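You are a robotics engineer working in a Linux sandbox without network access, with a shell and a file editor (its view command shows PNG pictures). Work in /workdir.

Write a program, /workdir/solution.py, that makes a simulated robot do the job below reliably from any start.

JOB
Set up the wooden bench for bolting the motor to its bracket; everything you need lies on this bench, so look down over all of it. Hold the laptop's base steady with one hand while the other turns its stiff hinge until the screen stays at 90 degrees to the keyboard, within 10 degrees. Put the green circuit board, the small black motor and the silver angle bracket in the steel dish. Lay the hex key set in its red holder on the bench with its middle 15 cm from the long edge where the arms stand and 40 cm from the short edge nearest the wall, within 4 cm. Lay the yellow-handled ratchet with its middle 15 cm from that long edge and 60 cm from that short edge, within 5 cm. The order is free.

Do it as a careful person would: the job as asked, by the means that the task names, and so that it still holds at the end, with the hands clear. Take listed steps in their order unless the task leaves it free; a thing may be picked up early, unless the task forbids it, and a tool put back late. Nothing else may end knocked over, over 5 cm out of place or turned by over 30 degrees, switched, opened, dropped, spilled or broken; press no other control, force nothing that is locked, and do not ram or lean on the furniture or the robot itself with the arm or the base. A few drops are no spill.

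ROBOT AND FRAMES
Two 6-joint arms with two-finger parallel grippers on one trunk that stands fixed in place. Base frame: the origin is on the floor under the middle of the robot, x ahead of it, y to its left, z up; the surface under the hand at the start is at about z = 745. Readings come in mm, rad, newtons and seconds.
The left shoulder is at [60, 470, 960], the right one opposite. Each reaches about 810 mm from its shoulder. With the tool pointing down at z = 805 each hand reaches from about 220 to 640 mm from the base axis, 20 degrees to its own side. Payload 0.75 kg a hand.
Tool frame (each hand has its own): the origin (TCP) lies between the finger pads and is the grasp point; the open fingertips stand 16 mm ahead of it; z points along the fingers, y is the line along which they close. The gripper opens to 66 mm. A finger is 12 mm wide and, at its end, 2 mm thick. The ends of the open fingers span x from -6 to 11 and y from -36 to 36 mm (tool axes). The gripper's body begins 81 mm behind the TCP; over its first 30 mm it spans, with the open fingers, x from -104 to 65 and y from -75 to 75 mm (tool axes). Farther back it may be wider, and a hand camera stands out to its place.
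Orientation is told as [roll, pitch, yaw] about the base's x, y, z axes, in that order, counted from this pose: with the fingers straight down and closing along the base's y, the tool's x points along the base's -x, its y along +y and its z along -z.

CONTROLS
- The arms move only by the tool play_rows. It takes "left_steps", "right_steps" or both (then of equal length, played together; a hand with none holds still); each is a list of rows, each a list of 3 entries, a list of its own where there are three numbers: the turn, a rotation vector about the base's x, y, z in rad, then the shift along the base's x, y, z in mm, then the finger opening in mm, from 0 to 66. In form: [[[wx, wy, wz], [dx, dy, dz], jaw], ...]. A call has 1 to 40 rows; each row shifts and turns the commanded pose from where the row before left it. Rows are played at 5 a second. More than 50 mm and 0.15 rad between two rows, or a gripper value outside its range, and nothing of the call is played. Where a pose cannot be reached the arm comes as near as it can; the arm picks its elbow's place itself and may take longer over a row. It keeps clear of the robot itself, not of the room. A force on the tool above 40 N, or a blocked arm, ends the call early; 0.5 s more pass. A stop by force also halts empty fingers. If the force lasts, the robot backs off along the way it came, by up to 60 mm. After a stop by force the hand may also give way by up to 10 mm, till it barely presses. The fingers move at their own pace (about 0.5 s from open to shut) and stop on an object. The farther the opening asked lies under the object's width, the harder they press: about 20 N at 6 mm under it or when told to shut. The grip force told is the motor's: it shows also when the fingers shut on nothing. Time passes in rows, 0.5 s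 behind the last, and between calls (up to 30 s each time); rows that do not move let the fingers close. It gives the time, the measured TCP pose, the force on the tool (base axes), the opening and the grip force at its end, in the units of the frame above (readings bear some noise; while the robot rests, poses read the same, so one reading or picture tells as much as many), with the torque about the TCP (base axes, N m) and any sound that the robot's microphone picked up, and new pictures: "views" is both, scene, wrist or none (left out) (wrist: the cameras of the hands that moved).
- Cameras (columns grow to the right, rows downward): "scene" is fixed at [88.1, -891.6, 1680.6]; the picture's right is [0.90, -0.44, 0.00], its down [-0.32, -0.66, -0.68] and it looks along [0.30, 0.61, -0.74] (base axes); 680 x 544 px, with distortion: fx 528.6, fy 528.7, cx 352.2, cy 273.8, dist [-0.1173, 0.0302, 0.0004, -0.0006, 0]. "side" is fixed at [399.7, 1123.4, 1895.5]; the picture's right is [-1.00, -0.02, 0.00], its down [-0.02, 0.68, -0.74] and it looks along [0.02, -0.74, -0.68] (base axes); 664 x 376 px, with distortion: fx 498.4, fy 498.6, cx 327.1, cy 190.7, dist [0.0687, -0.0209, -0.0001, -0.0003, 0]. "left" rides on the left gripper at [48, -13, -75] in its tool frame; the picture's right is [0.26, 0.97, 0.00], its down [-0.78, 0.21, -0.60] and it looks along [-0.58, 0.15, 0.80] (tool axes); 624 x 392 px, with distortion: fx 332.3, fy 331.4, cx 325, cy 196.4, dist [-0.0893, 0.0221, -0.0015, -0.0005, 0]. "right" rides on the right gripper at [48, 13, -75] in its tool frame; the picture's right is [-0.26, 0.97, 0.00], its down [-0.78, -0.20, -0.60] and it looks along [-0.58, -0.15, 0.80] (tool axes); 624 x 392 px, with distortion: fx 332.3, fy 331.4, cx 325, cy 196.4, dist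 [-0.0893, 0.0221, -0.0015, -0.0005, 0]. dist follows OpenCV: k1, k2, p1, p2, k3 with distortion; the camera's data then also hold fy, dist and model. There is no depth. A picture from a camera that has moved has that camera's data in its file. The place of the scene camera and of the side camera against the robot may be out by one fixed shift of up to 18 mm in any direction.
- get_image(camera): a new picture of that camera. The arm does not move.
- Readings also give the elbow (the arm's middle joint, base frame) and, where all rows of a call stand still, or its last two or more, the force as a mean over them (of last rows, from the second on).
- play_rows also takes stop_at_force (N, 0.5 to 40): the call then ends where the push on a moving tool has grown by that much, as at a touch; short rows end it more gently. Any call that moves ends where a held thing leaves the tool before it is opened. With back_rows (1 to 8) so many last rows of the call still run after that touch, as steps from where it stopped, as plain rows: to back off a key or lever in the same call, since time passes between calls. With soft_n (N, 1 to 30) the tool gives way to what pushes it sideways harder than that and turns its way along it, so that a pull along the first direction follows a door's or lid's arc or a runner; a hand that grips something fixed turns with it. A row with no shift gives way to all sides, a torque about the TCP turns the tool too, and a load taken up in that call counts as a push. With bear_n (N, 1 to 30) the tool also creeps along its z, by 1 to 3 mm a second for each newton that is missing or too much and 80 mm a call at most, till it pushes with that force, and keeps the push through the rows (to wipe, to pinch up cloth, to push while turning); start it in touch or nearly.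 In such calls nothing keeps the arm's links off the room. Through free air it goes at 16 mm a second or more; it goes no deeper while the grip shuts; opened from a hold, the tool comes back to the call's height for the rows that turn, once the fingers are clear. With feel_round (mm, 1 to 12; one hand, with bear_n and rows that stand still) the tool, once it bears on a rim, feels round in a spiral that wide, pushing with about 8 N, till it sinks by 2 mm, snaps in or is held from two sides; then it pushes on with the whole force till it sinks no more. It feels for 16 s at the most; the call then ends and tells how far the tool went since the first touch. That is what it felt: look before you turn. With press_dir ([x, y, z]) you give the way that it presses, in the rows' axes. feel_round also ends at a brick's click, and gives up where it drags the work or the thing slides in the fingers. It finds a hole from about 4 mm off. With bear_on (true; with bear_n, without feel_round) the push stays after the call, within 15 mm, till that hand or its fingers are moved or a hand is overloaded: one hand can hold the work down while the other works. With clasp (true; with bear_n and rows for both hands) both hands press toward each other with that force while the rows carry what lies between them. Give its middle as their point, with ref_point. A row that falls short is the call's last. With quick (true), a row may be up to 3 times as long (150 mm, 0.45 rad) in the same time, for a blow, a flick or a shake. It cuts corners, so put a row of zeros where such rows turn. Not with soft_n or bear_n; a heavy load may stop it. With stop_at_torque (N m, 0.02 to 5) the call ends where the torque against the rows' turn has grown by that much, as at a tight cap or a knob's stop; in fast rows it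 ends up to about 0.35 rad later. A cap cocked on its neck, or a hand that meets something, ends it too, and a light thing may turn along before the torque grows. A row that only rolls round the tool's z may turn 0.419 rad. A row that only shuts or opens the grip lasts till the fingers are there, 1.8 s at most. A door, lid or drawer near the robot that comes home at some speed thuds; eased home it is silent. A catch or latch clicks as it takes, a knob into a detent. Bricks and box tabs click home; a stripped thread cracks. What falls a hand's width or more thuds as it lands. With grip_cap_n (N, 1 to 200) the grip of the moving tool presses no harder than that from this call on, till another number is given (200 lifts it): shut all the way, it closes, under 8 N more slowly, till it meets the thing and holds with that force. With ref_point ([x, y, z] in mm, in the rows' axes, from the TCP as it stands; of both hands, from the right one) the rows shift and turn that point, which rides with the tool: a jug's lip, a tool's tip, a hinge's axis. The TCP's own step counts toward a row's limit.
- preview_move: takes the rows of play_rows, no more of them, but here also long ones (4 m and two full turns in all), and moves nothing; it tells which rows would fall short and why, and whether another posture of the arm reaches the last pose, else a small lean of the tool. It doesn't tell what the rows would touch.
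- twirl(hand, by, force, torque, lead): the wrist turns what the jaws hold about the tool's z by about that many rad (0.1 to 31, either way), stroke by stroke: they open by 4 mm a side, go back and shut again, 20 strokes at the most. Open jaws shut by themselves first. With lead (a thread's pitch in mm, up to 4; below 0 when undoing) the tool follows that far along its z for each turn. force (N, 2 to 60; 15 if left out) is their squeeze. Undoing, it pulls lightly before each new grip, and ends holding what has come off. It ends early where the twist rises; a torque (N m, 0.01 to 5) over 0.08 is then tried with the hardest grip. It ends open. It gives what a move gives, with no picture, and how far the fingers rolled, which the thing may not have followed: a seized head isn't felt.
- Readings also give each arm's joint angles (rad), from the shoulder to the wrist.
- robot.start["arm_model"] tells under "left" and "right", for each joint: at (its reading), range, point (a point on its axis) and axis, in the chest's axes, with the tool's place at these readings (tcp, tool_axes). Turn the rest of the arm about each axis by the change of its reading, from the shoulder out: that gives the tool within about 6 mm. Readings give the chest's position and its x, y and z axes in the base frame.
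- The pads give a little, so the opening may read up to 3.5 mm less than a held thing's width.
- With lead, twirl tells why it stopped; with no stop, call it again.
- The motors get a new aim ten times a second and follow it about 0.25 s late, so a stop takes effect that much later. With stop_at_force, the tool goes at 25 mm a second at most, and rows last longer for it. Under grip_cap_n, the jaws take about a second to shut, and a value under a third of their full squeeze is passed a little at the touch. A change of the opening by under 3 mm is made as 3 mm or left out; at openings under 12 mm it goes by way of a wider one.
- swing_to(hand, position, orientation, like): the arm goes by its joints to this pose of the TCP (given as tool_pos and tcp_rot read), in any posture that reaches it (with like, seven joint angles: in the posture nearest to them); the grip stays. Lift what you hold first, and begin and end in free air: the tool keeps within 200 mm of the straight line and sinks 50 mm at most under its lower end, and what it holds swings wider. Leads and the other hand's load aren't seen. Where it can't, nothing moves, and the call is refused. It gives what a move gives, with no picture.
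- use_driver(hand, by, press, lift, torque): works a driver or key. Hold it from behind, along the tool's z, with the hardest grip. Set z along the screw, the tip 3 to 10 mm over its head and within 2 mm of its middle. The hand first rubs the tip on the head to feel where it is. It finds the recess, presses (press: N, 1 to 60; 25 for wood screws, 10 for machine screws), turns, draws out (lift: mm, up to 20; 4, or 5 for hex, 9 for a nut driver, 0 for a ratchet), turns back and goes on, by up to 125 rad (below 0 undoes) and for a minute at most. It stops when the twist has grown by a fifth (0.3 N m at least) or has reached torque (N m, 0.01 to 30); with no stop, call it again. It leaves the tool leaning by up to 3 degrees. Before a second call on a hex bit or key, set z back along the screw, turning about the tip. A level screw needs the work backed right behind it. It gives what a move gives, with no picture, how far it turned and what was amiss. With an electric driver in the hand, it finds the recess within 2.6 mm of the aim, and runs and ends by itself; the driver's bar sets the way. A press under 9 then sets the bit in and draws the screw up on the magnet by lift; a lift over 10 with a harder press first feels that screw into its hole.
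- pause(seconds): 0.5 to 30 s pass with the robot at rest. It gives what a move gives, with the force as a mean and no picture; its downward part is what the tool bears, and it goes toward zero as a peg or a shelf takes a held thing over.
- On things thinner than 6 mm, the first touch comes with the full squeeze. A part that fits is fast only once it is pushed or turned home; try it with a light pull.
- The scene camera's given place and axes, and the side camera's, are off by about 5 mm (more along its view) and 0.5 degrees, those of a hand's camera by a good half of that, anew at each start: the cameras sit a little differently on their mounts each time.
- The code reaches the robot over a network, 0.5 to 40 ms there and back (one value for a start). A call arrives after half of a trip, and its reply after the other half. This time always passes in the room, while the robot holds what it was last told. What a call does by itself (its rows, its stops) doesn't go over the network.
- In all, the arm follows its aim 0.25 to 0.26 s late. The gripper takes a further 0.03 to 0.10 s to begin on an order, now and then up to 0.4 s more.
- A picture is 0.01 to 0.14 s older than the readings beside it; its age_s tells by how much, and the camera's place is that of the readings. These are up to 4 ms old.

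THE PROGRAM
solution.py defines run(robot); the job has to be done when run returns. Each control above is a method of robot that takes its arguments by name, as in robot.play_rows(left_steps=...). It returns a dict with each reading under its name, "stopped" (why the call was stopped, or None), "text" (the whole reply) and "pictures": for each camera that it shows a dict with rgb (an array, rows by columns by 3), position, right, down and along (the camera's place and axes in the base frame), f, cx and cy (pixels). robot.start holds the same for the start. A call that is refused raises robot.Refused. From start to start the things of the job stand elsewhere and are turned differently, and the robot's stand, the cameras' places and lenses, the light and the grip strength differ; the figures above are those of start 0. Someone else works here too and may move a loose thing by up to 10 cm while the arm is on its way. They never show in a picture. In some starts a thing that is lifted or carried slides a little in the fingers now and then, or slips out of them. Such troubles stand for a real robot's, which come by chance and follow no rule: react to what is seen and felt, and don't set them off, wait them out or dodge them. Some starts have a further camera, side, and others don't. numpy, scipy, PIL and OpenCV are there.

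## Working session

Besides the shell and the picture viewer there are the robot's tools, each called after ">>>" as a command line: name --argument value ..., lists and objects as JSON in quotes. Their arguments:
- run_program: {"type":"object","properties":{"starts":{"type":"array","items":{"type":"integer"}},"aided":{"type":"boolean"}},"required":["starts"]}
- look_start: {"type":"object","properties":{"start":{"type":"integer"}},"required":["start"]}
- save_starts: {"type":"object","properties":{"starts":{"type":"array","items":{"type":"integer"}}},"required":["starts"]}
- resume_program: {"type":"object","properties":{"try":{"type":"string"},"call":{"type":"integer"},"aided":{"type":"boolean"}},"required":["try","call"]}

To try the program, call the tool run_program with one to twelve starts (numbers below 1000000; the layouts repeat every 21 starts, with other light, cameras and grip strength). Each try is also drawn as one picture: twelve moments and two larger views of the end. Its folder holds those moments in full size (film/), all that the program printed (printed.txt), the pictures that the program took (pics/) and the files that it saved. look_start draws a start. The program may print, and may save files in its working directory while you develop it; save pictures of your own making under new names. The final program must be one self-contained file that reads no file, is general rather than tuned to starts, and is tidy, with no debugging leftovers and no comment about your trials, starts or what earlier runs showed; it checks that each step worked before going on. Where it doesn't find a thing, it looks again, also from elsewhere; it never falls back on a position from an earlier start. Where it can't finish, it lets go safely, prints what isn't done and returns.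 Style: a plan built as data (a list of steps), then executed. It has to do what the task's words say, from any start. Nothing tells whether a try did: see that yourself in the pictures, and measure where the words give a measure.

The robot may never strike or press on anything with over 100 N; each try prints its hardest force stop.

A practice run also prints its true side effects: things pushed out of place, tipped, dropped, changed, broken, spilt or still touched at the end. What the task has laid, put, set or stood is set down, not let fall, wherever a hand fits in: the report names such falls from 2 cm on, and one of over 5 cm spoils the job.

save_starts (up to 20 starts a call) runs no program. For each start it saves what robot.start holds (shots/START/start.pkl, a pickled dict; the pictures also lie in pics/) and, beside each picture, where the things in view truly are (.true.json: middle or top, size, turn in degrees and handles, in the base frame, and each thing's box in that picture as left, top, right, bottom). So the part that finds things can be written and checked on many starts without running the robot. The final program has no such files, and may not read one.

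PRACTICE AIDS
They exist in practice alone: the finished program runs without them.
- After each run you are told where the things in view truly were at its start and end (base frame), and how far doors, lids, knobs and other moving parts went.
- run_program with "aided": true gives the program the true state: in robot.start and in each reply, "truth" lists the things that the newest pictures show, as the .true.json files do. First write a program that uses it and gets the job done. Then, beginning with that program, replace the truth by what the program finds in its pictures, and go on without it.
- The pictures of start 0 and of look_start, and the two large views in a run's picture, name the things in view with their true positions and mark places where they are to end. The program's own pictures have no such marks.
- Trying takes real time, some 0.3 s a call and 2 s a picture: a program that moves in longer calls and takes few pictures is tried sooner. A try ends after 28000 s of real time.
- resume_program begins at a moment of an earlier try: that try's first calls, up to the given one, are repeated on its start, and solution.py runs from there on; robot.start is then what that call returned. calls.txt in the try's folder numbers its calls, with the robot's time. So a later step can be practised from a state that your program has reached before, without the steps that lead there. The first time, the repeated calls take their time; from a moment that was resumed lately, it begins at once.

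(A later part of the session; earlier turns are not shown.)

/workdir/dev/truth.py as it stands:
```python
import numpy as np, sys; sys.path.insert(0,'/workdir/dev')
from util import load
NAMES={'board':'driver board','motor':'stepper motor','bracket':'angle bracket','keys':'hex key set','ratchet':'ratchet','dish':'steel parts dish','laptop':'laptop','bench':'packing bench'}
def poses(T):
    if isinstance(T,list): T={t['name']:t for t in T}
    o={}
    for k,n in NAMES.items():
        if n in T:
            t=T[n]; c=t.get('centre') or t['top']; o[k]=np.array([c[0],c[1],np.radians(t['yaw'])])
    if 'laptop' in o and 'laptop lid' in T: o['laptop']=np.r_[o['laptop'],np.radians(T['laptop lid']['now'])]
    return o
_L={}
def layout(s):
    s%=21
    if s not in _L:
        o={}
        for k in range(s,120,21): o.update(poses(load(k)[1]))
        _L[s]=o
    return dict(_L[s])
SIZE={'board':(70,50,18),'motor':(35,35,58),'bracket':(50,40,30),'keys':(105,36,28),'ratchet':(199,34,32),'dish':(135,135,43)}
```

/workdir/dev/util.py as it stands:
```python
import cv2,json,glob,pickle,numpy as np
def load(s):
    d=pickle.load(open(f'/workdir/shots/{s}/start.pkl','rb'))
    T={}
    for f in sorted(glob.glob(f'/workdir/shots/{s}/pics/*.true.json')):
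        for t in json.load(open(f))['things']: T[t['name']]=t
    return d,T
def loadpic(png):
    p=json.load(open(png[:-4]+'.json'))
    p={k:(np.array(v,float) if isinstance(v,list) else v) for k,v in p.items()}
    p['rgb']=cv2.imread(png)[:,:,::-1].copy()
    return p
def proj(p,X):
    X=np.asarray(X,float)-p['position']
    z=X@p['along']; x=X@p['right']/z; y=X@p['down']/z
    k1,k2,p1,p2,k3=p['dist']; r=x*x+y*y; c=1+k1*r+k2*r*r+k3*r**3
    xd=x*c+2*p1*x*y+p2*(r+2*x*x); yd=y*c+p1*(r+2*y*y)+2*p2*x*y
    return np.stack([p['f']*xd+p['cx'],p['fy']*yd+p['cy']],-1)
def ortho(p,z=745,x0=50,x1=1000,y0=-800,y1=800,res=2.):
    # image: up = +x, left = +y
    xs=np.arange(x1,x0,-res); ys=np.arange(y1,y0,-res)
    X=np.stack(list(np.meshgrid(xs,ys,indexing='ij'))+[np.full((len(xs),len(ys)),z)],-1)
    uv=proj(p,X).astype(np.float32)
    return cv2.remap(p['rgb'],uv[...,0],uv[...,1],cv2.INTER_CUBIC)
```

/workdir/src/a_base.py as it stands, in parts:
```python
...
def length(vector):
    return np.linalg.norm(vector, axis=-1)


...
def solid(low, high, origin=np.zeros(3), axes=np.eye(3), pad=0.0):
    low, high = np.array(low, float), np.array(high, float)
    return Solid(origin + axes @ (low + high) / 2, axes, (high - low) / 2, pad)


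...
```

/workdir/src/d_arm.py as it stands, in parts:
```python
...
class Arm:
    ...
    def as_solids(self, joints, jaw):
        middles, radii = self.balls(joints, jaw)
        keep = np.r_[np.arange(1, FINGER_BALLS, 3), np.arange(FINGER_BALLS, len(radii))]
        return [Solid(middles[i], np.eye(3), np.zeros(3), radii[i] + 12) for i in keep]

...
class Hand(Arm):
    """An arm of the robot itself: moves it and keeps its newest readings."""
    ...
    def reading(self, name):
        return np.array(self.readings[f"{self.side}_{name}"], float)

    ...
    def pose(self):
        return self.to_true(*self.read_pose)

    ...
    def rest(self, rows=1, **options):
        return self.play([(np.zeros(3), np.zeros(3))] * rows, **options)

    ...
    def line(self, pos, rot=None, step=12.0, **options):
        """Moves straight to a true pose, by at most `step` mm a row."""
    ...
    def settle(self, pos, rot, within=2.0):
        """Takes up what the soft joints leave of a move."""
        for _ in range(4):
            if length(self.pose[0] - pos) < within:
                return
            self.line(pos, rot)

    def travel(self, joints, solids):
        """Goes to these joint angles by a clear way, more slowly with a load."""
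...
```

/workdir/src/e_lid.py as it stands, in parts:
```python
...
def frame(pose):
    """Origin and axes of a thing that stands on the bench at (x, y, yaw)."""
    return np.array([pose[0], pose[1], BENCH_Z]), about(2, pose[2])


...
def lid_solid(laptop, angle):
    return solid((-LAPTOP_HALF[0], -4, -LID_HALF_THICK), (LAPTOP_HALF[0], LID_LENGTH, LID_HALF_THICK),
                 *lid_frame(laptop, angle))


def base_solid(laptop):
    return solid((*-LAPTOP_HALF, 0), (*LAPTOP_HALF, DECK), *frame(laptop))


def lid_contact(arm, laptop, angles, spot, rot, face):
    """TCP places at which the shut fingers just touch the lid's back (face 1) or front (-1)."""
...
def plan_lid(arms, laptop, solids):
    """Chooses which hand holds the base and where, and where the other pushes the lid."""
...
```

```bash
cd /workdir; cat > dev/exp1.py <<'E'
from truth import *; from main import *; import pickle
np.set_printoptions(precision=1,suppress=True,linewidth=200)
def which(robot):
    T=poses(robot.start['truth'])
    return min(range(21),key=lambda s:sum(length(layout(s)[k][:2]-T[k][:2]) for k in T if k in layout(s)))
def run(robot):
    P=layout(which(robot)); rd=dict(robot.start); H=[Hand(robot,'left',rd),Hand(robot,'right',rd)]
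    so=[PLATFORM]+[solid((-a/2,-b/2,0),(a/2,b/2,c),*frame(P[n])) for n,(a,b,c) in SIZE.items()]
    lap=P['laptop']; allso=so+[BENCH_TOP,base_solid(lap),lid_solid(lap,lap[3])]
    oth=lambda h:[o for o in H if o is not h][0]
    env=lambda h:allso+oth(h).as_solids(oth(h).joints,oth(h).width)
    def st(tag,h):
        print(tag,h.side,rd['time'],'pos',h.pose[0],'F',h.reading('force'),'otherF',oth(h).reading('force'),oth(h).pose[0],'lap',[(t['centre'],t.get('now'),t.get('yaw'),t.get('tilt')) for t in rd.get('truth',[]) if t['name'] in('laptop','laptop lid')])
    for h in H: h.travel(h.parked,env(h)); print(h.joints,h.parked)
    robot.get_image(camera='scene'); robot.get_image(camera='side')
    h,pos,rot,p,spot,pr,face=plan_lid(H,lap,so)
    h.jaw=p.jaw=SHUT
    h.go(pos+50*UP,rot,env(h)); h.settle(pos+50*UP,rot); h.rest(views='both'); st('above',h)
    h.line(pos+10*UP,rot); st('near',h)
    print(h.rest(8,bear_n=10,press_dir=[0,0,-1],bear_on=True,views='both')); print(rd['text'][:1500]); st('pressed',h); print(pos)
    angs=np.r_[lap[3]+.16,np.linspace(lap[3],rad(90),9)]
    pp,_=lid_contact(p,lap,angs,spot,pr,1)
    p.go(pp[0],pr,env(p)); p.settle(pp[0],pr); p.rest(views='both'); st('behind',p)
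    for a,x in zip(angs[1:],pp[1:]):
        p.line(x,pr,step=6,views='scene'); st('push %.0f'%np.degrees(a),p); print('   off',p.pose[0]-x)
    p.line(lid_contact(p,lap,np.array([rad(100)]),spot,pr,1)[0][0],pr,views='both'); st('back',p)
    robot.pause(seconds=3); p.rest(views='scene'); st('later',p)
    h.line(pos+50*UP,rot,views='scene'); st('up',h)
E
cat > solution.py <<'E'
import sys; sys.path.insert(0,'/workdir/dev')
from exp1 import run
E
```

```text
(no output)
```

>>> run_program --starts '[4,2,13]' --aided true

```text
start 4: the program ran to its end; ended at 56 s after 31 calls; force stops 0; side effects: none; picture: runs/011_start4/film.png
truly, at the start (base frame, mm): laptop middle [669.0, -113.0, 754.0], turned -8.0 degrees; laptop lid middle [641.0, -308.0, 857.0], turned to 130.3 degrees (shut 0.0, open 135.0); driver board middle [370.0, 81.0, 754.0], turned -39.0 degrees; steel parts dish middle [548.0, 253.0, 767.0], turned 147.0 degrees; stepper motor middle [375.0, -264.0, 774.0], turned -124.0 degrees; angle bracket middle [390.0, -163.0, 760.0], turned 70.0 degrees; hex key set middle [230.0, 274.0, 759.0], turned -74.0 degrees; packing bench top [525.0, -75.0, 745.0], turned -90.0 degrees; ratchet middle [391.0, -413.0, 761.0], turned 38.0 degrees
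truly, at the end (base frame, mm): laptop middle [669.0, -113.0, 754.0], turned -8.0 degrees; laptop lid middle [651.0, -236.0, 886.0], turned to 91.3 degrees (shut 0.0, open 135.0); driver board middle [370.0, 81.0, 754.0], turned -39.0 degrees; steel parts dish middle [548.0, 253.0, 767.0], turned 147.0 degrees; stepper motor middle [375.0, -264.0, 774.0], turned -124.0 degrees; angle bracket middle [390.0, -163.0, 760.0], turned 70.0 degrees; hex key set middle [230.0, 274.0, 759.0], turned -74.0 degrees; packing bench top [525.0, -75.0, 745.0], turned -90.0 degrees; ratchet middle [391.0, -413.0, 761.0], turned 38.0 degrees
truly, parts that move: laptop lid turns from 0 (shut) to 135 (open) degrees: 130.3 at the start, 91.3 to 130.8 on the way, 91.3 at the end; laptop power button slides from 0 (shut) to 2 (open) mm: -0 at the start, -0 to -0 on the way, -0 at the end
, -113.0, 754.0], None, -8.0, 0), ([641.0, -309.0, 857.0], 130.8, None, None)]
   off [ 0.3 -1.3 -8.9]
push 125 right 38.0 pos [ 585.5 -370.7  933.5] F [ 24.7 -10.7 -11.5] otherF [-11.5  10.8  14.1] [560.8  -4.9 784.3] lap [([669.0, -113.0, 754.0], None, -8.0, 0), ([641.0, -305.0, 860.0], 128.5, None, None)]
   off [ 2.7 -7.3 -5.9]
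push 120 right 39.7 pos [ 587.5 -349.2  949.8] F [ 26.   -8.7 -10.8] otherF [-11.1  10.7  14.1] [560.8  -5.  784.5] lap [([669.0, -113.0, 754.0], None, -8.0, 0), ([643.0, -293.0, 868.0], 121.3, None, None)]
   off [ 2.6 -1.1 -0. ]
push 115 right 41.3 pos [ 586.9 -333.1  959.7] F [ 13.4  -6.6 -10.4] otherF [-10.7   9.6  13.5] [560.9  -5.1 784.5] lap [([669.0, -113.0, 754.0], None, -8.0, 0), ([644.0, -284.0, 873.0], 116.3, None, None)]
   off [-0.3 -1.1  0.8]
push 110 right 42.8 pos [ 589.5 -314.3  968.3] F [-2.5 -5.9 -9.8] otherF [-9.4  7.8 13.9] [561.   -5.1 784.5] lap [([669.0, -113.0, 754.0], None, -8.0, 0), ([646.0, -274.0, 878.0], 110.8, None, None)]
   off [-0.1  0.8  1.9]
push 105 right 44.1 pos [ 592.2 -295.4  974.9] F [15.9 -5.9 -5.5] otherF [-9.5  6.9 13.1] [561.1  -5.2 784.4] lap [([669.0, -113.0, 754.0], None, -8.0, 0), ([647.0, -264.0, 882.0], 105.5, None, None)]
   off [0.2 2.3 2.5]
push 100 right 45.5 pos [ 594.  -281.9  978.2] F [-2.6 -4.9 -5.6] otherF [-9.5  8.5 14.4] [561.1  -5.2 784.4] lap [([669.0, -113.0, 754.0], None, -8.0, 0), ([648.0, -257.0, 884.0], 101.8, None, None)]
   off [-0.5 -2.1  1.4]
push 95 right 47.0 pos [ 596.8 -261.2  981.6] F [-9.2 -5.  -5.9] otherF [-8.4  7.9 13.2] [561.2  -5.3 784.5] lap [([669.0, -113.0, 754.0], None, -8.0, 0), ([650.0, -245.0, 886.0], 96.2, None, None)]
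   off [-0.3  0.4  2. ]
push 90 right 48.6 pos [ 598.6 -242.8  987.3] F [-20.   -5.2  -3.1] otherF [-6.8  6.9 13.6] [561.2  -5.3 784.5] lap [([669.0, -113.0, 754.0], None, -8.0, 0), ([651.0, -236.0, 886.0], 91.3, None, None)]
   off [-1.1  0.4  6.5]
back right 50.1 pos [ 595.6 -269.6  985.8] F [11.4  1.3  1.6] otherF [ 0.   1.  12.4] [561.3  -5.5 784.5] lap [([669.0, -113.0, 754.0], None, -8.0, 0), ([651.0, -235.0, 886.0], 91.3, None, None)]
later right 54.4 pos [ 595.2 -270.   985. ] F [6.8 1.4 1.3] otherF [-4.3  5.5 13.3] [561.4  -5.7 784.2] lap [([669.0, -113.0, 754.0], None, -8.0, 0), ([651.0, -236.0, 886.0], 91.3, None, None)]
up left 56.0 pos [547.9   7.6 784.6] F [ 12.1 -10.5  -7.5] otherF [4.9 0.3 1.6] [ 595.1 -270.1  984.8] lap [([669.0, -113.0, 754.0], None, -8.0, 0), ([651.0, -236.0, 886.0], 91.3, None, None)]

start 2: the program ran to its end; ended at 52 s after 27 calls; force stops 0; side effects: laptop is still touched; picture: runs/011_start2/film.png
truly, at the start (base frame, mm): laptop middle [715.0, -204.0, 754.0], turned -94.0 degrees; laptop lid middle [519.0, -191.0, 857.0], turned to 130.3 degrees (shut 0.0, open 135.0); driver board middle [357.0, -182.0, 754.0], turned 80.0 degrees; steel parts dish middle [553.0, 153.0, 767.0], turned 111.0 degrees; stepper motor middle [450.0, -321.0, 774.0], turned 113.0 degrees; angle bracket middle [505.0, -254.0, 760.0], turned 92.0 degrees; hex key set middle [343.0, 40.0, 759.0], turned -52.0 degrees; packing bench top [575.0, -225.0, 745.0], turned -90.0 degrees; ratchet middle [325.0, -471.0, 761.0], turned 165.0 degrees
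truly, at the end (base frame, mm): laptop middle [715.0, -204.0, 754.0], turned -94.0 degrees; laptop lid middle [600.0, -197.0, 886.0], turned to 87.6 degrees (shut 0.0, open 135.0); driver board middle [357.0, -182.0, 754.0], turned 80.0 degrees; steel parts dish middle [553.0, 153.0, 767.0], turned 111.0 degrees; stepper motor middle [450.0, -321.0, 774.0], turned 113.0 degrees; angle bracket middle [505.0, -254.0, 760.0], turned 92.0 degrees; hex key set middle [343.0, 40.0, 759.0], turned -52.0 degrees; ratchet middle [325.0, -471.0, 761.0], turned 165.0 degrees
truly, parts that move: laptop lid turns from 0 (shut) to 135 (open) degrees: 130.3 at the start, 87.6 to 130.6 on the way, 87.6 at the end; laptop power button slides from 0 (shut) to 2 (open) mm: -0 at the start, -0 to -0 on the way, -0 at the end
1.0, 857.0], 130.6, None, None)]
   off [ -1.5   0.7 -18.7]
push 125 left 33.8 pos [459.6 -31.7 917.8] F [ -4.5   0.4 -13.4] otherF [-18.   -1.6  15.6] [ 747.2 -361.8  793.1] lap [([715.0, -204.0, 754.0], None, -94.0, 0), ([520.0, -191.0, 859.0], 129.3, None, None)]
   off [ -7.7  -5.8 -21.3]
push 120 left 36.0 pos [482.9 -30.  947.2] F [ -5.3  -1.6 -14.2] otherF [-15.6  -2.6  15.3] [ 747.4 -361.8  793.1] lap [([715.0, -204.0, 754.0], None, -94.0, 0), ([538.0, -193.0, 871.0], 118.8, None, None)]
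   off [ 0.2 -3.  -2.4]
push 115 left 37.5 pos [500.4 -28.1 960.5] F [ -5.3  -0.7 -13.5] otherF [-15.3  -2.5  14.8] [ 747.5 -361.7  793.1] lap [([715.0, -204.0, 754.0], None, -94.0, 0), ([549.0, -193.0, 877.0], 112.7, None, None)]
   off [1.5 0.  1.9]
push 110 left 38.9 pos [518.3 -27.  978.9] F [-9.2  6.  -7.6] otherF [-13.6  -1.9  14.3] [ 747.6 -361.7  793.1] lap [([715.0, -204.0, 754.0], None, -94.0, 0), ([561.0, -194.0, 881.0], 106.5, None, None)]
   off [ 2.5  2.3 12.7]
push 105 left 40.3 pos [534.6 -28.  994.7] F [-15.5  17.    0.5] otherF [-13.5  -2.   14. ] [ 747.7 -361.8  793.1] lap [([715.0, -204.0, 754.0], None, -94.0, 0), ([571.0, -195.0, 884.0], 101.5, None, None)]
   off [ 1.2  2.5 22.5]
push 100 left 42.0 pos [554.  -31.3 982.2] F [-14.8  15.2   2.9] otherF [-13.4  -2.   14.9] [ 747.7 -361.8  793. ] lap [([715.0, -204.0, 754.0], None, -94.0, 0), ([580.0, -195.0, 885.0], 97.1, None, None)]
   off [2.6 0.5 5.5]
push 95 left 43.4 pos [567.8 -33.9 980.3] F [-15.3  16.9   4.7] otherF [-10.5  -1.8  14.8] [ 748.  -361.8  793. ] lap [([715.0, -204.0, 754.0], None, -94.0, 0), ([587.0, -196.0, 886.0], 93.5, None, None)]
   off [-1.9 -0.8  0.7]
push 90 left 45.0 pos [589.6 -35.2 980.1] F [-17.4  16.    4.6] otherF [-10.7  -1.1  15.4] [ 748.1 -361.8  792.9] lap [([715.0, -204.0, 754.0], None, -94.0, 0), ([600.0, -197.0, 886.0], 87.6, None, None)]
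   off [ 1.4 -0.9 -0.7]
back left 46.5 pos [557.5 -28.8 947.8] F [ 15.4 -17.8  -6.9] otherF [-10.7  -2.1  15.5] [ 748.2 -361.8  793. ] lap [([715.0, -204.0, 754.0], None, -94.0, 0), ([600.0, -197.0, 886.0], 87.6, None, None)]
later left 50.8 pos [556.3 -28.3 949.2] F [ 12.  -14.4  -6.5] otherF [-10.4  -2.4  15.8] [ 748.5 -361.6  793.1] lap [([715.0, -204.0, 754.0], None, -94.0, 0), ([600.0, -197.0, 886.0], 87.6, None, None)]
up right 52.2 pos [ 737.3 -363.2  793.9] F [24.9  1.6 -5.9] otherF [ 10.7 -13.   -5.9] [556.2 -28.4 949.7] lap [([715.0, -204.0, 754.0], None, -94.0, 0), ([600.0, -197.0, 886.0], 87.6, None, None)]

start 13: the program ran to its end; ended at 52 s after 26 calls; force stops 0; side effects: none; picture: runs/011_start13/film.png
truly, at the start (base frame, mm): laptop middle [670.0, -123.0, 754.0], turned -180.0 degrees; laptop lid middle [669.0, 74.0, 857.0], turned to 130.3 degrees (shut 0.0, open 135.0); driver board middle [380.0, -45.0, 754.0], turned -33.0 degrees; steel parts dish middle [497.0, 333.0, 767.0], turned 29.0 degrees; stepper motor middle [425.0, -254.0, 774.0], turned -109.0 degrees; angle bracket middle [371.0, -160.0, 760.0], turned 53.0 degrees; hex key set middle [296.0, 308.0, 759.0], turned -52.0 degrees; packing bench top [525.0, -75.0, 745.0], turned -90.0 degrees; ratchet middle [406.0, -389.0, 761.0], turned 172.0 degrees
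truly, at the end (base frame, mm): laptop middle [670.0, -123.0, 754.0], turned -180.0 degrees; laptop lid middle [669.0, -2.0, 887.0], turned to 89.8 degrees (shut 0.0, open 135.0); driver board middle [380.0, -45.0, 754.0], turned -33.0 degrees; steel parts dish middle [497.0, 333.0, 767.0], turned 29.0 degrees; stepper motor middle [425.0, -254.0, 774.0], turned -109.0 degrees; angle bracket middle [371.0, -160.0, 760.0], turned 53.0 degrees; hex key set middle [296.0, 308.0, 759.0], turned -52.0 degrees; packing bench top [525.0, -75.0, 745.0], turned -90.0 degrees; ratchet middle [406.0, -389.0, 761.0], turned 172.0 degrees
truly, parts that move: laptop lid turns from 0 (shut) to 135 (open) degrees: 130.3 at the start, 89.8 to 130.7 on the way, 89.8 at the end; laptop power button slides from 0 (shut) to 2 (open) mm: -0 at the start, -0 to -0 on the way, -0 at the end
0, 754.0], None, -180.0, 0), ([669.0, 74.0, 857.0], 130.7, None, None)]
   off [ -0.7   0.2 -19. ]
push 125 left 34.3 pos [519.3 143.4 930.3] F [ -0.7   6.7 -13.2] otherF [-12.2  -5.9  14.4] [ 560.8 -212.9  778.7] lap [([670.0, -123.0, 754.0], None, -180.0, 0), ([669.0, 68.0, 862.0], 126.9, None, None)]
   off [ 5.2  6.4 -9.1]
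push 120 left 36.1 pos [516.8 122.4 947.5] F [  2.6   5.5 -13.5] otherF [-10.1  -5.4  14. ] [ 560.8 -212.9  778.7] lap [([670.0, -123.0, 754.0], None, -180.0, 0), ([669.0, 56.0, 870.0], 119.7, None, None)]
   off [ 2.7  0.9 -2.4]
push 115 left 37.6 pos [515.  105.5 958.8] F [  5.5   4.2 -12.7] otherF [-9.8 -5.2 14. ] [ 560.8 -212.9  778.7] lap [([670.0, -123.0, 754.0], None, -180.0, 0), ([669.0, 47.0, 875.0], 114.5, None, None)]
   off [ 0.9  0.3 -0.1]
push 110 left 39.1 pos [514.1  86.2 969.7] F [  1.    4.6 -10.5] otherF [-9.3 -4.5 14.2] [ 560.8 -212.9  778.7] lap [([670.0, -123.0, 754.0], None, -180.0, 0), ([669.0, 36.0, 880.0], 108.8, None, None)]
   off [-0.  -2.   3.3]
push 105 left 40.5 pos [513.   69.3 981.7] F [-8.6  8.8 -6.1] otherF [-9.1 -4.2 14.1] [ 560.9 -212.9  778.7] lap [([670.0, -123.0, 754.0], None, -180.0, 0), ([669.0, 26.0, 883.0], 103.8, None, None)]
   off [-1.1 -1.3  9.3]
push 100 left 41.8 pos [513.4  53.2 991.7] F [-18.6  14.7   0.1] otherF [-8.4 -3.8 13.8] [ 560.9 -212.9  778.7] lap [([670.0, -123.0, 754.0], None, -180.0, 0), ([669.0, 17.0, 885.0], 99.3, None, None)]
   off [-0.7  0.7 14.9]
push 95 left 43.3 pos [513.   31.7 987.1] F [-15.8  12.    3.3] otherF [-7.1 -4.2 14.4] [ 560.9 -212.9  778.7] lap [([670.0, -123.0, 754.0], None, -180.0, 0), ([669.0, 6.0, 886.0], 94.1, None, None)]
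   off [-1.1 -2.4  7.5]
push 90 left 44.7 pos [514.5  15.2 979.5] F [-17.2  13.6   2.7] otherF [-8.  -2.8 13.9] [ 560.9 -212.9  778.7] lap [([670.0, -123.0, 754.0], None, -180.0, 0), ([669.0, -2.0, 887.0], 89.9, None, None)]
   off [ 0.4 -0.4 -1.3]
back left 46.2 pos [513.3  46.  954.2] F [ 17.7 -11.6  -6.8] otherF [-8.4 -3.6 14.4] [ 560.9 -212.9  778.7] lap [([670.0, -123.0, 754.0], None, -180.0, 0), ([669.0, -2.0, 887.0], 89.8, None, None)]
later left 50.5 pos [512.8  46.7 955. ] F [14.7 -8.3 -6. ] otherF [-6.6 -3.8 14.2] [ 561.  -212.9  778.7] lap [([670.0, -123.0, 754.0], None, -180.0, 0), ([669.0, -2.0, 887.0], 89.8, None, None)]
up right 52.2 pos [ 549.2 -218.4  793.2] F [ 2.8  1.  -8.3] otherF [13.4 -7.8 -5.5] [512.7  46.8 955.4] lap [([670.0, -123.0, 754.0], None, -180.0, 0), ([669.0, -2.0, 887.0], 89.8, None, None)]
```

```bash
cd /workdir; ls; ls dev src; cat src/a_base.py; cat dev/build.sh
```

```text
dev
pics
runs
shots
solution.py
src
start0
dev:
__pycache__
build.sh
cams4.pkl
exp1.py
kin.py
m.png
m2.png
main.py
mont.py
rapid.py
t1.py
t2.py
t3.py
t4.py
t5.py
t6.py
t7.py
t8.py
t9.py
truth.py
truthlist.py
util.py

src:
a_base.py
d_arm.py
e_lid.py
"""Sets up the bench: laptop screen upright, parts in the dish, tools at their places.

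Lengths are in mm and angles in rad, in the robot's base frame. Things are found by
fitting simple shapes to the pictures; every move is checked against those shapes.
"""
from collections import namedtuple
from functools import cached_property
from itertools import product

import cv2
import numpy as np
from scipy.sparse.csgraph import dijkstra
from scipy.spatial.transform import Rotation

BENCH_Z = 745.0
UP = np.array([0.0, 0.0, 1.0])
TOOL_DOWN = np.diag([-1.0, 1.0, -1.0])
rad = np.radians


class Trouble(Exception):
    """A step did not work; it may be tried again."""


# ------------------------------------------------------------------ geometry

def turn(vector):
    """Rotation matrices of rotation vectors, in any array shape."""
    vector = np.asarray(vector, float)
    return Rotation.from_rotvec(vector.reshape(-1, 3)).as_matrix().reshape(vector.shape + (3,))


def about(axis, angle):
    """Rotation matrices about the x (0), y (1) or z (2) axis."""
    angle = np.asarray(angle, float)
    i, j = (axis + 1) % 3, (axis + 2) % 3
    out = np.zeros(angle.shape + (3, 3))
    out[..., axis, axis] = 1
    out[..., i, i] = out[..., j, j] = np.cos(angle)
    out[..., j, i] = np.sin(angle)
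    out[..., i, j] = -out[..., j, i]
    return out


def inverse(rot):
    return np.swapaxes(rot, -1, -2)


def rotate(rot, vector):
    return (rot @ np.asarray(vector, float)[..., None])[..., 0]


def turn_between(rot_from, rot_to):
    return Rotation.from_matrix(rot_to @ inverse(rot_from)).as_rotvec()


def length(vector):
    return np.linalg.norm(vector, axis=-1)


def heading(vector):
    return np.arctan2(vector[..., 1], vector[..., 0])


def wrap(angle, period=2 * np.pi):
    return (angle + period / 2) % period - period / 2


def grid(*axes):
    """All combinations of the values, one combination to a row."""
    return np.array(list(product(*axes)), float)


def leaning(lean, toward, spin):
    """Tool axes that point down, lean toward a heading and are spun about the fingers."""
    return about(2, toward) @ about(1, -np.asarray(lean)) @ about(2, spin) @ TOOL_DOWN


# An obstacle: a box whose faces are moved out, and whose edges are rounded, by `pad`.
Solid = namedtuple("Solid", "middle axes half pad")


def solid(low, high, origin=np.zeros(3), axes=np.eye(3), pad=0.0):
    low, high = np.array(low, float), np.array(high, float)
    return Solid(origin + axes @ (low + high) / 2, axes, (high - low) / 2, pad)


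def distance(points, solids):
    """Distance of each point from the nearest solid, below zero inside one."""
    nearest = np.full(points.shape[:-1], 1e3, np.float32)
    points = points.astype(np.float32)
    for middle, axes, half, pad in solids:
        out = np.abs((points - np.float32(middle)) @ np.float32(axes)) - np.float32(half)
        x, y, z = out[..., 0], out[..., 1], out[..., 2]
        inside = np.minimum(np.maximum(np.maximum(x, y), z), 0)
        outside = np.sqrt(x.clip(0) ** 2 + y.clip(0) ** 2 + z.clip(0) ** 2)
        nearest = np.minimum(nearest, inside + outside - pad)
    return nearest


#!/bin/sh
cd /workdir; cat src/[a-z]_*.py > dev/main.py
```

```bash
cd /workdir; cat src/d_arm.py
```

```text
# ------------------------------------------------------------------ the arms

UPPER_ARM, FOREARM, WRIST_TO_TCP, FINGERTIP = 305.9, 300.0, 199.8, 16.0
UPPER_ARM_BEND = 0.1974
STRETCH = 596.0                 # farthest that the wrist is sent from the shoulder
JOINT_LOW = np.array([-2.0, -1.7, 0.1, -2.6, 0.22, -2.95])    # the wrist stays bent one way
JOINT_HIGH = np.array([2.0, 1.19, 3.0, 2.6, 2.14, 2.95])
JOINT_SWEEP = np.array([500.0, 500.0, 400.0, 150.0, 200.0, 90.0])     # mm of travel per rad
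OPEN, SHUT = 66.0, 0.0

# One finger as balls (x, outward, z, radius), from its sections (z, x from, x to, thickness).
FINGER = np.array([(x, thick / 2, z, thick / 2)
                   for z, x0, x1, thick in ((14, -3, 9, 4), (7, -6, 10, 6), (0, -10, 12, 8),
                                            (-10, -14, 14, 12), (-20, -18, 17, 16),
                                            (-33, -24, 22, 21), (-47, -30, 26, 25),
                                            (-62, -24, 24, 25))
                   for x in np.linspace(x0 + thick / 2, x1 - thick / 2, 3)])
FINGER_BALLS = 2 * len(FINGER)
# Rail, housing, wrist and camera mounts as balls (x, y, z, radius), with a safety margin.
PALM = np.array([(0, y, -84, 26) for y in np.linspace(-58, 58, 6)]
                + [(0, 0, -110, 36), (0, 0, -140, 38), (0, 0, -170, 40), (0, 0, -200, 44),
                   (-80, -14, -108, 33), (-80, 14, -108, 33), (-45, 0, -118, 22),
                   (54, -12, -83, 22), (54, 12, -83, 22), (30, 0, -86, 16)], float)


class Arm:
    """Kinematics of one arm. Poses are true ones; `fault` is how the readings differ from them."""

    def __init__(self, side):
        self.side = side
        self.sign = 1 if side == "right" else -1
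        self.shoulder = np.array([60.0, -470.0 * self.sign, 960.0])
        self.fault = np.zeros(6)        # turn and shift of the tool, in the axes of the arm's plane
        self.load = np.zeros((0, 4))    # balls of the held thing, in tool axes

    def plane(self, pos):
        return about(2, heading(pos - self.shoulder))

    def to_true(self, pos, rot):
        plane = self.plane(pos)
        return pos + plane @ self.fault[3:], turn(plane @ self.fault[:3]) @ rot

    def to_read(self, pos, rot):
        plane = self.plane(pos - self.plane(pos) @ self.fault[3:])
        return pos - plane @ self.fault[3:], turn(-plane @ self.fault[:3]) @ rot

    def forward(self, joints):
        """Read pose of the tool, and the elbow, at these joint angles."""
        waist, lift, bend, roll, pitch, spin = np.moveaxis(joints, -1, 0)
        base = about(2, self.sign * waist)
        elbow = self.shoulder + UPPER_ARM * (base @ about(1, lift + UPPER_ARM_BEND))[..., 2]
        forearm = base @ about(1, lift + bend)
        rot = forearm @ about(2, self.sign * roll) @ about(1, pitch) @ about(2, self.sign * spin)
        return elbow + FOREARM * forearm[..., 2] + WRIST_TO_TCP * rot[..., 2], rot, elbow

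    def solve(self, pos, rot):
        """Joint angles for true poses, and the room left to the limits in mm (below 0: too far)."""
        pos, rot = self.to_read(pos, rot)
        wrist = pos - WRIST_TO_TCP * rot[..., 2] - self.shoulder
        out, high, far = length(wrist[..., :2]), wrist[..., 2], length(wrist)
        cosine = (UPPER_ARM ** 2 + far ** 2 - FOREARM ** 2) / (2 * UPPER_ARM * far)
        upper = np.arctan2(out, high) - np.arccos(cosine.clip(-1, 1))
        fore = np.arctan2(out - UPPER_ARM * np.sin(upper), high - UPPER_ARM * np.cos(upper))
        rest = inverse(about(2, heading(wrist)) @ about(1, fore)) @ rot
        joints = np.stack([self.sign * heading(wrist), upper - UPPER_ARM_BEND,
                           fore - upper + UPPER_ARM_BEND, self.sign * heading(rest[..., 2]),
                           np.arccos(rest[..., 2, 2].clip(-1, 1)),
                           self.sign * np.arctan2(rest[..., 2, 1], -rest[..., 2, 0])], -1)
        slack = np.minimum(joints - JOINT_LOW, JOINT_HIGH - joints).min(-1)
        return joints, np.minimum(150 * slack, STRETCH - far)

    def tool_balls(self, jaw):
        fingers = [(FINGER + [0, jaw / 2, 0, 0]) * [1, side, 1, 1] for side in (1, -1)]
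        return np.vstack(fingers + [self.load, PALM])

    def balls(self, joints, jaw):
        """Middles and radii of balls that cover fingers, load, hand and arm, in that order."""
        pos, rot, elbow = self.forward(joints)
        pos, rot = self.to_true(pos, rot)
        tool = self.tool_balls(jaw)
        wrist = pos - WRIST_TO_TCP * rot[..., 2]
        links = ([wrist + (elbow - wrist) * t for t in np.linspace(0.12, 1, 8)]
                 + [elbow + (self.shoulder - elbow) * t for t in (0.2, 0.4, 0.6)])
        middles = np.concatenate([pos[..., None, :] + tool[:, :3] @ inverse(rot),
                                  np.stack(links, -2)], -2)
        return middles, np.r_[tool[:, 3], 42, 42, 40, 36, 36, 40, 48, 52, 60, 52, 46]

    def gaps(self, joints, jaw, solids):
        middles, radii = self.balls(joints, jaw)
        return distance(middles, solids) - radii

    def clearance(self, joints, jaw, solids):
        return self.gaps(joints, jaw, solids).min(-1)

    def as_solids(self, joints, jaw):
        middles, radii = self.balls(joints, jaw)
        keep = np.r_[np.arange(1, FINGER_BALLS, 3), np.arange(FINGER_BALLS, len(radii))]
        return [Solid(middles[i], np.eye(3), np.zeros(3), radii[i] + 12) for i in keep]

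    def route(self, start, goal, jaw, solids, margin=22.0):
        """Corner points of a short path through joint space that keeps clear of the solids."""
        def between(a, b):
            return np.linspace(a, b, 2 + int(np.abs(b - a) @ JOINT_SWEEP / 18))

        def room(joints):
            """Clearance beyond the margin, which shrinks toward ends that lie in tight places."""
            away = np.abs(joints[:, None] - ends) @ JOINT_SWEEP
            wanted = np.minimum(margin, (at_ends - 1.5 + 0.08 * away).min(1))
            return self.clearance(joints, jaw, solids) - wanted

        ends = np.array([start, goal])
        at_ends = self.clearance(ends, jaw, solids)
        if room(between(start, goal)).min() > 0:
            return list(ends)
        rng = np.random.default_rng(0)
        for count, spread in ((60, 1.0), (160, 1.8)):
            nodes = start + (goal - start) * rng.uniform(-0.3, 1.3, (count, 1)).clip(0, 1)
            change = spread * rng.normal([0, -0.22, 0, 0, 0, 0], [.2, .22, .3, .1, .1, .1], (count, 6))
            change[:, 4] -= change[:, 1] + change[:, 2]
            nodes = (nodes + change).clip(JOINT_LOW, JOINT_HIGH)
            nodes = np.vstack([ends, nodes[room(nodes) > 0]])
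            cost = 60 + length((nodes[:, None] - nodes) * JOINT_SWEEP)
            clear = set()
            for _ in range(4 * count):
                total, before = dijkstra(cost, indices=0, return_predecessors=True)
                if np.isinf(total[1]):
                    break
                path = [1]
                while path[0] != 0:
                    path.insert(0, before[path[0]])
                for a, b in zip(path, path[1:]):
                    if (a, b) not in clear and room(between(nodes[a], nodes[b])).min() <= 0:
                        cost[a, b] = cost[b, a] = 0
                        break
                    clear.add((a, b))
                else:
                    return list(nodes[path])
        raise Trouble(f"no clear way for the {self.side} hand")


class Hand(Arm):
    """An arm of the robot itself: moves it and keeps its newest readings."""

    def __init__(self, robot, side, readings):
        super().__init__(side)
        self.robot = robot
        self.readings = readings        # shared by both hands
        self.jaw = OPEN

    def reading(self, name):
        return np.array(self.readings[f"{self.side}_{name}"], float)

    @property
    def joints(self):
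        return np.delete(self.reading("joint angles"), 2)

    @property
    def read_pose(self):
        rot = Rotation.from_euler("xyz", self.reading("tcp_rot")).as_matrix() @ TOOL_DOWN
        return self.reading("tool_pos"), rot

    @property
    def pose(self):
        return self.to_true(*self.read_pose)

    @property
    def width(self):
        return float(self.reading("grip_width"))

    def play(self, rows, **options):
        """Plays rows of (turn, shift); returns why they were stopped, or None."""
        rows = [[np.asarray(w, float).tolist(), np.asarray(d, float).tolist(), float(self.jaw)]
                for w, d in rows]
        for first in range(0, len(rows), 40):
            try:
                reply = self.robot.play_rows(**{f"{self.side}_steps": rows[first:first + 40]},
                                             **options)
            except self.robot.Refused as refusal:
                raise Trouble(f"the {self.side} hand's move was refused: {refusal}")
            self.readings.update(reply)
            if reply["stopped"]:
                return reply["stopped"]
        return None

    def rest(self, rows=1, **options):
        return self.play([(np.zeros(3), np.zeros(3))] * rows, **options)

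    def grip(self, jaw, rows=4):
        self.jaw = jaw
        self.rest(rows)

    def trace(self, positions, rots, **options):
        """Moves the tool along a string of read poses, the first being where it is."""
        rows = list(zip(turn_between(rots[:-1], rots[1:]), np.diff(positions, axis=0)))
        stopped = self.play(rows + [(np.zeros(3), np.zeros(3))], **options)
        if stopped:
            raise Trouble(f"the {self.side} hand was stopped: {stopped}")

    def line(self, pos, rot=None, step=12.0, **options):
        """Moves straight to a true pose, by at most `step` mm a row."""
        here, axes = self.read_pose
        pos, rot = self.to_read(np.asarray(pos, float), self.pose[1] if rot is None else rot)
        twist = turn_between(axes, rot)
        count = int(max(length(pos - here) / step, length(twist) / 0.08)) + 1
        share = np.linspace(0, 1, count + 1)[:, None]
        self.trace(here + share * (pos - here), turn(share * twist) @ axes, **options)

    def settle(self, pos, rot, within=2.0):
        """Takes up what the soft joints leave of a move."""
        for _ in range(4):
            if length(self.pose[0] - pos) < within:
                return
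            self.line(pos, rot)

    def travel(self, joints, solids):
        """Goes to these joint angles by a clear way, more slowly with a load."""
        pace = 26.0 if len(self.load) else 42.0
        corners = self.route(self.joints, joints, max(self.jaw, self.width), solids)
        path = []
        for a, b in zip(corners, corners[1:]):
            fine = np.linspace(a, b, 200)
            pos, rot, _ = self.forward(fine)
            steps = np.maximum(length(np.diff(pos, axis=0)) / pace,
                               length(turn_between(rot[:-1], rot[1:])) / 0.135)
            gone = np.r_[0, np.cumsum(steps)]
            marks = np.linspace(0, gone[-1], int(gone[-1]) + 2)
            ease = min(0.35, gone[-1] / len(marks) / 2)
            marks = np.r_[0, ease, marks[1:-1], gone[-1] - ease, gone[-1]]
            path.extend(a + (b - a) * np.interp(marks, gone, np.linspace(0, 1, 200))[:, None])
        self.trace(*self.forward(np.array(path))[:2])

    def go(self, pos, rot, solids):
        joints, slack = self.solve(pos, rot)
        if slack < -6:
            raise Trouble(f"the {self.side} hand does not reach {np.round(pos)}")
        self.travel(joints, solids)

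    @property
    def parked(self):
        """Joint angles over the robot's own platform, out of the cameras' way."""
        return np.array([1.62, -0.55, 2.05, 0.0, 1.64, 0.0])
```

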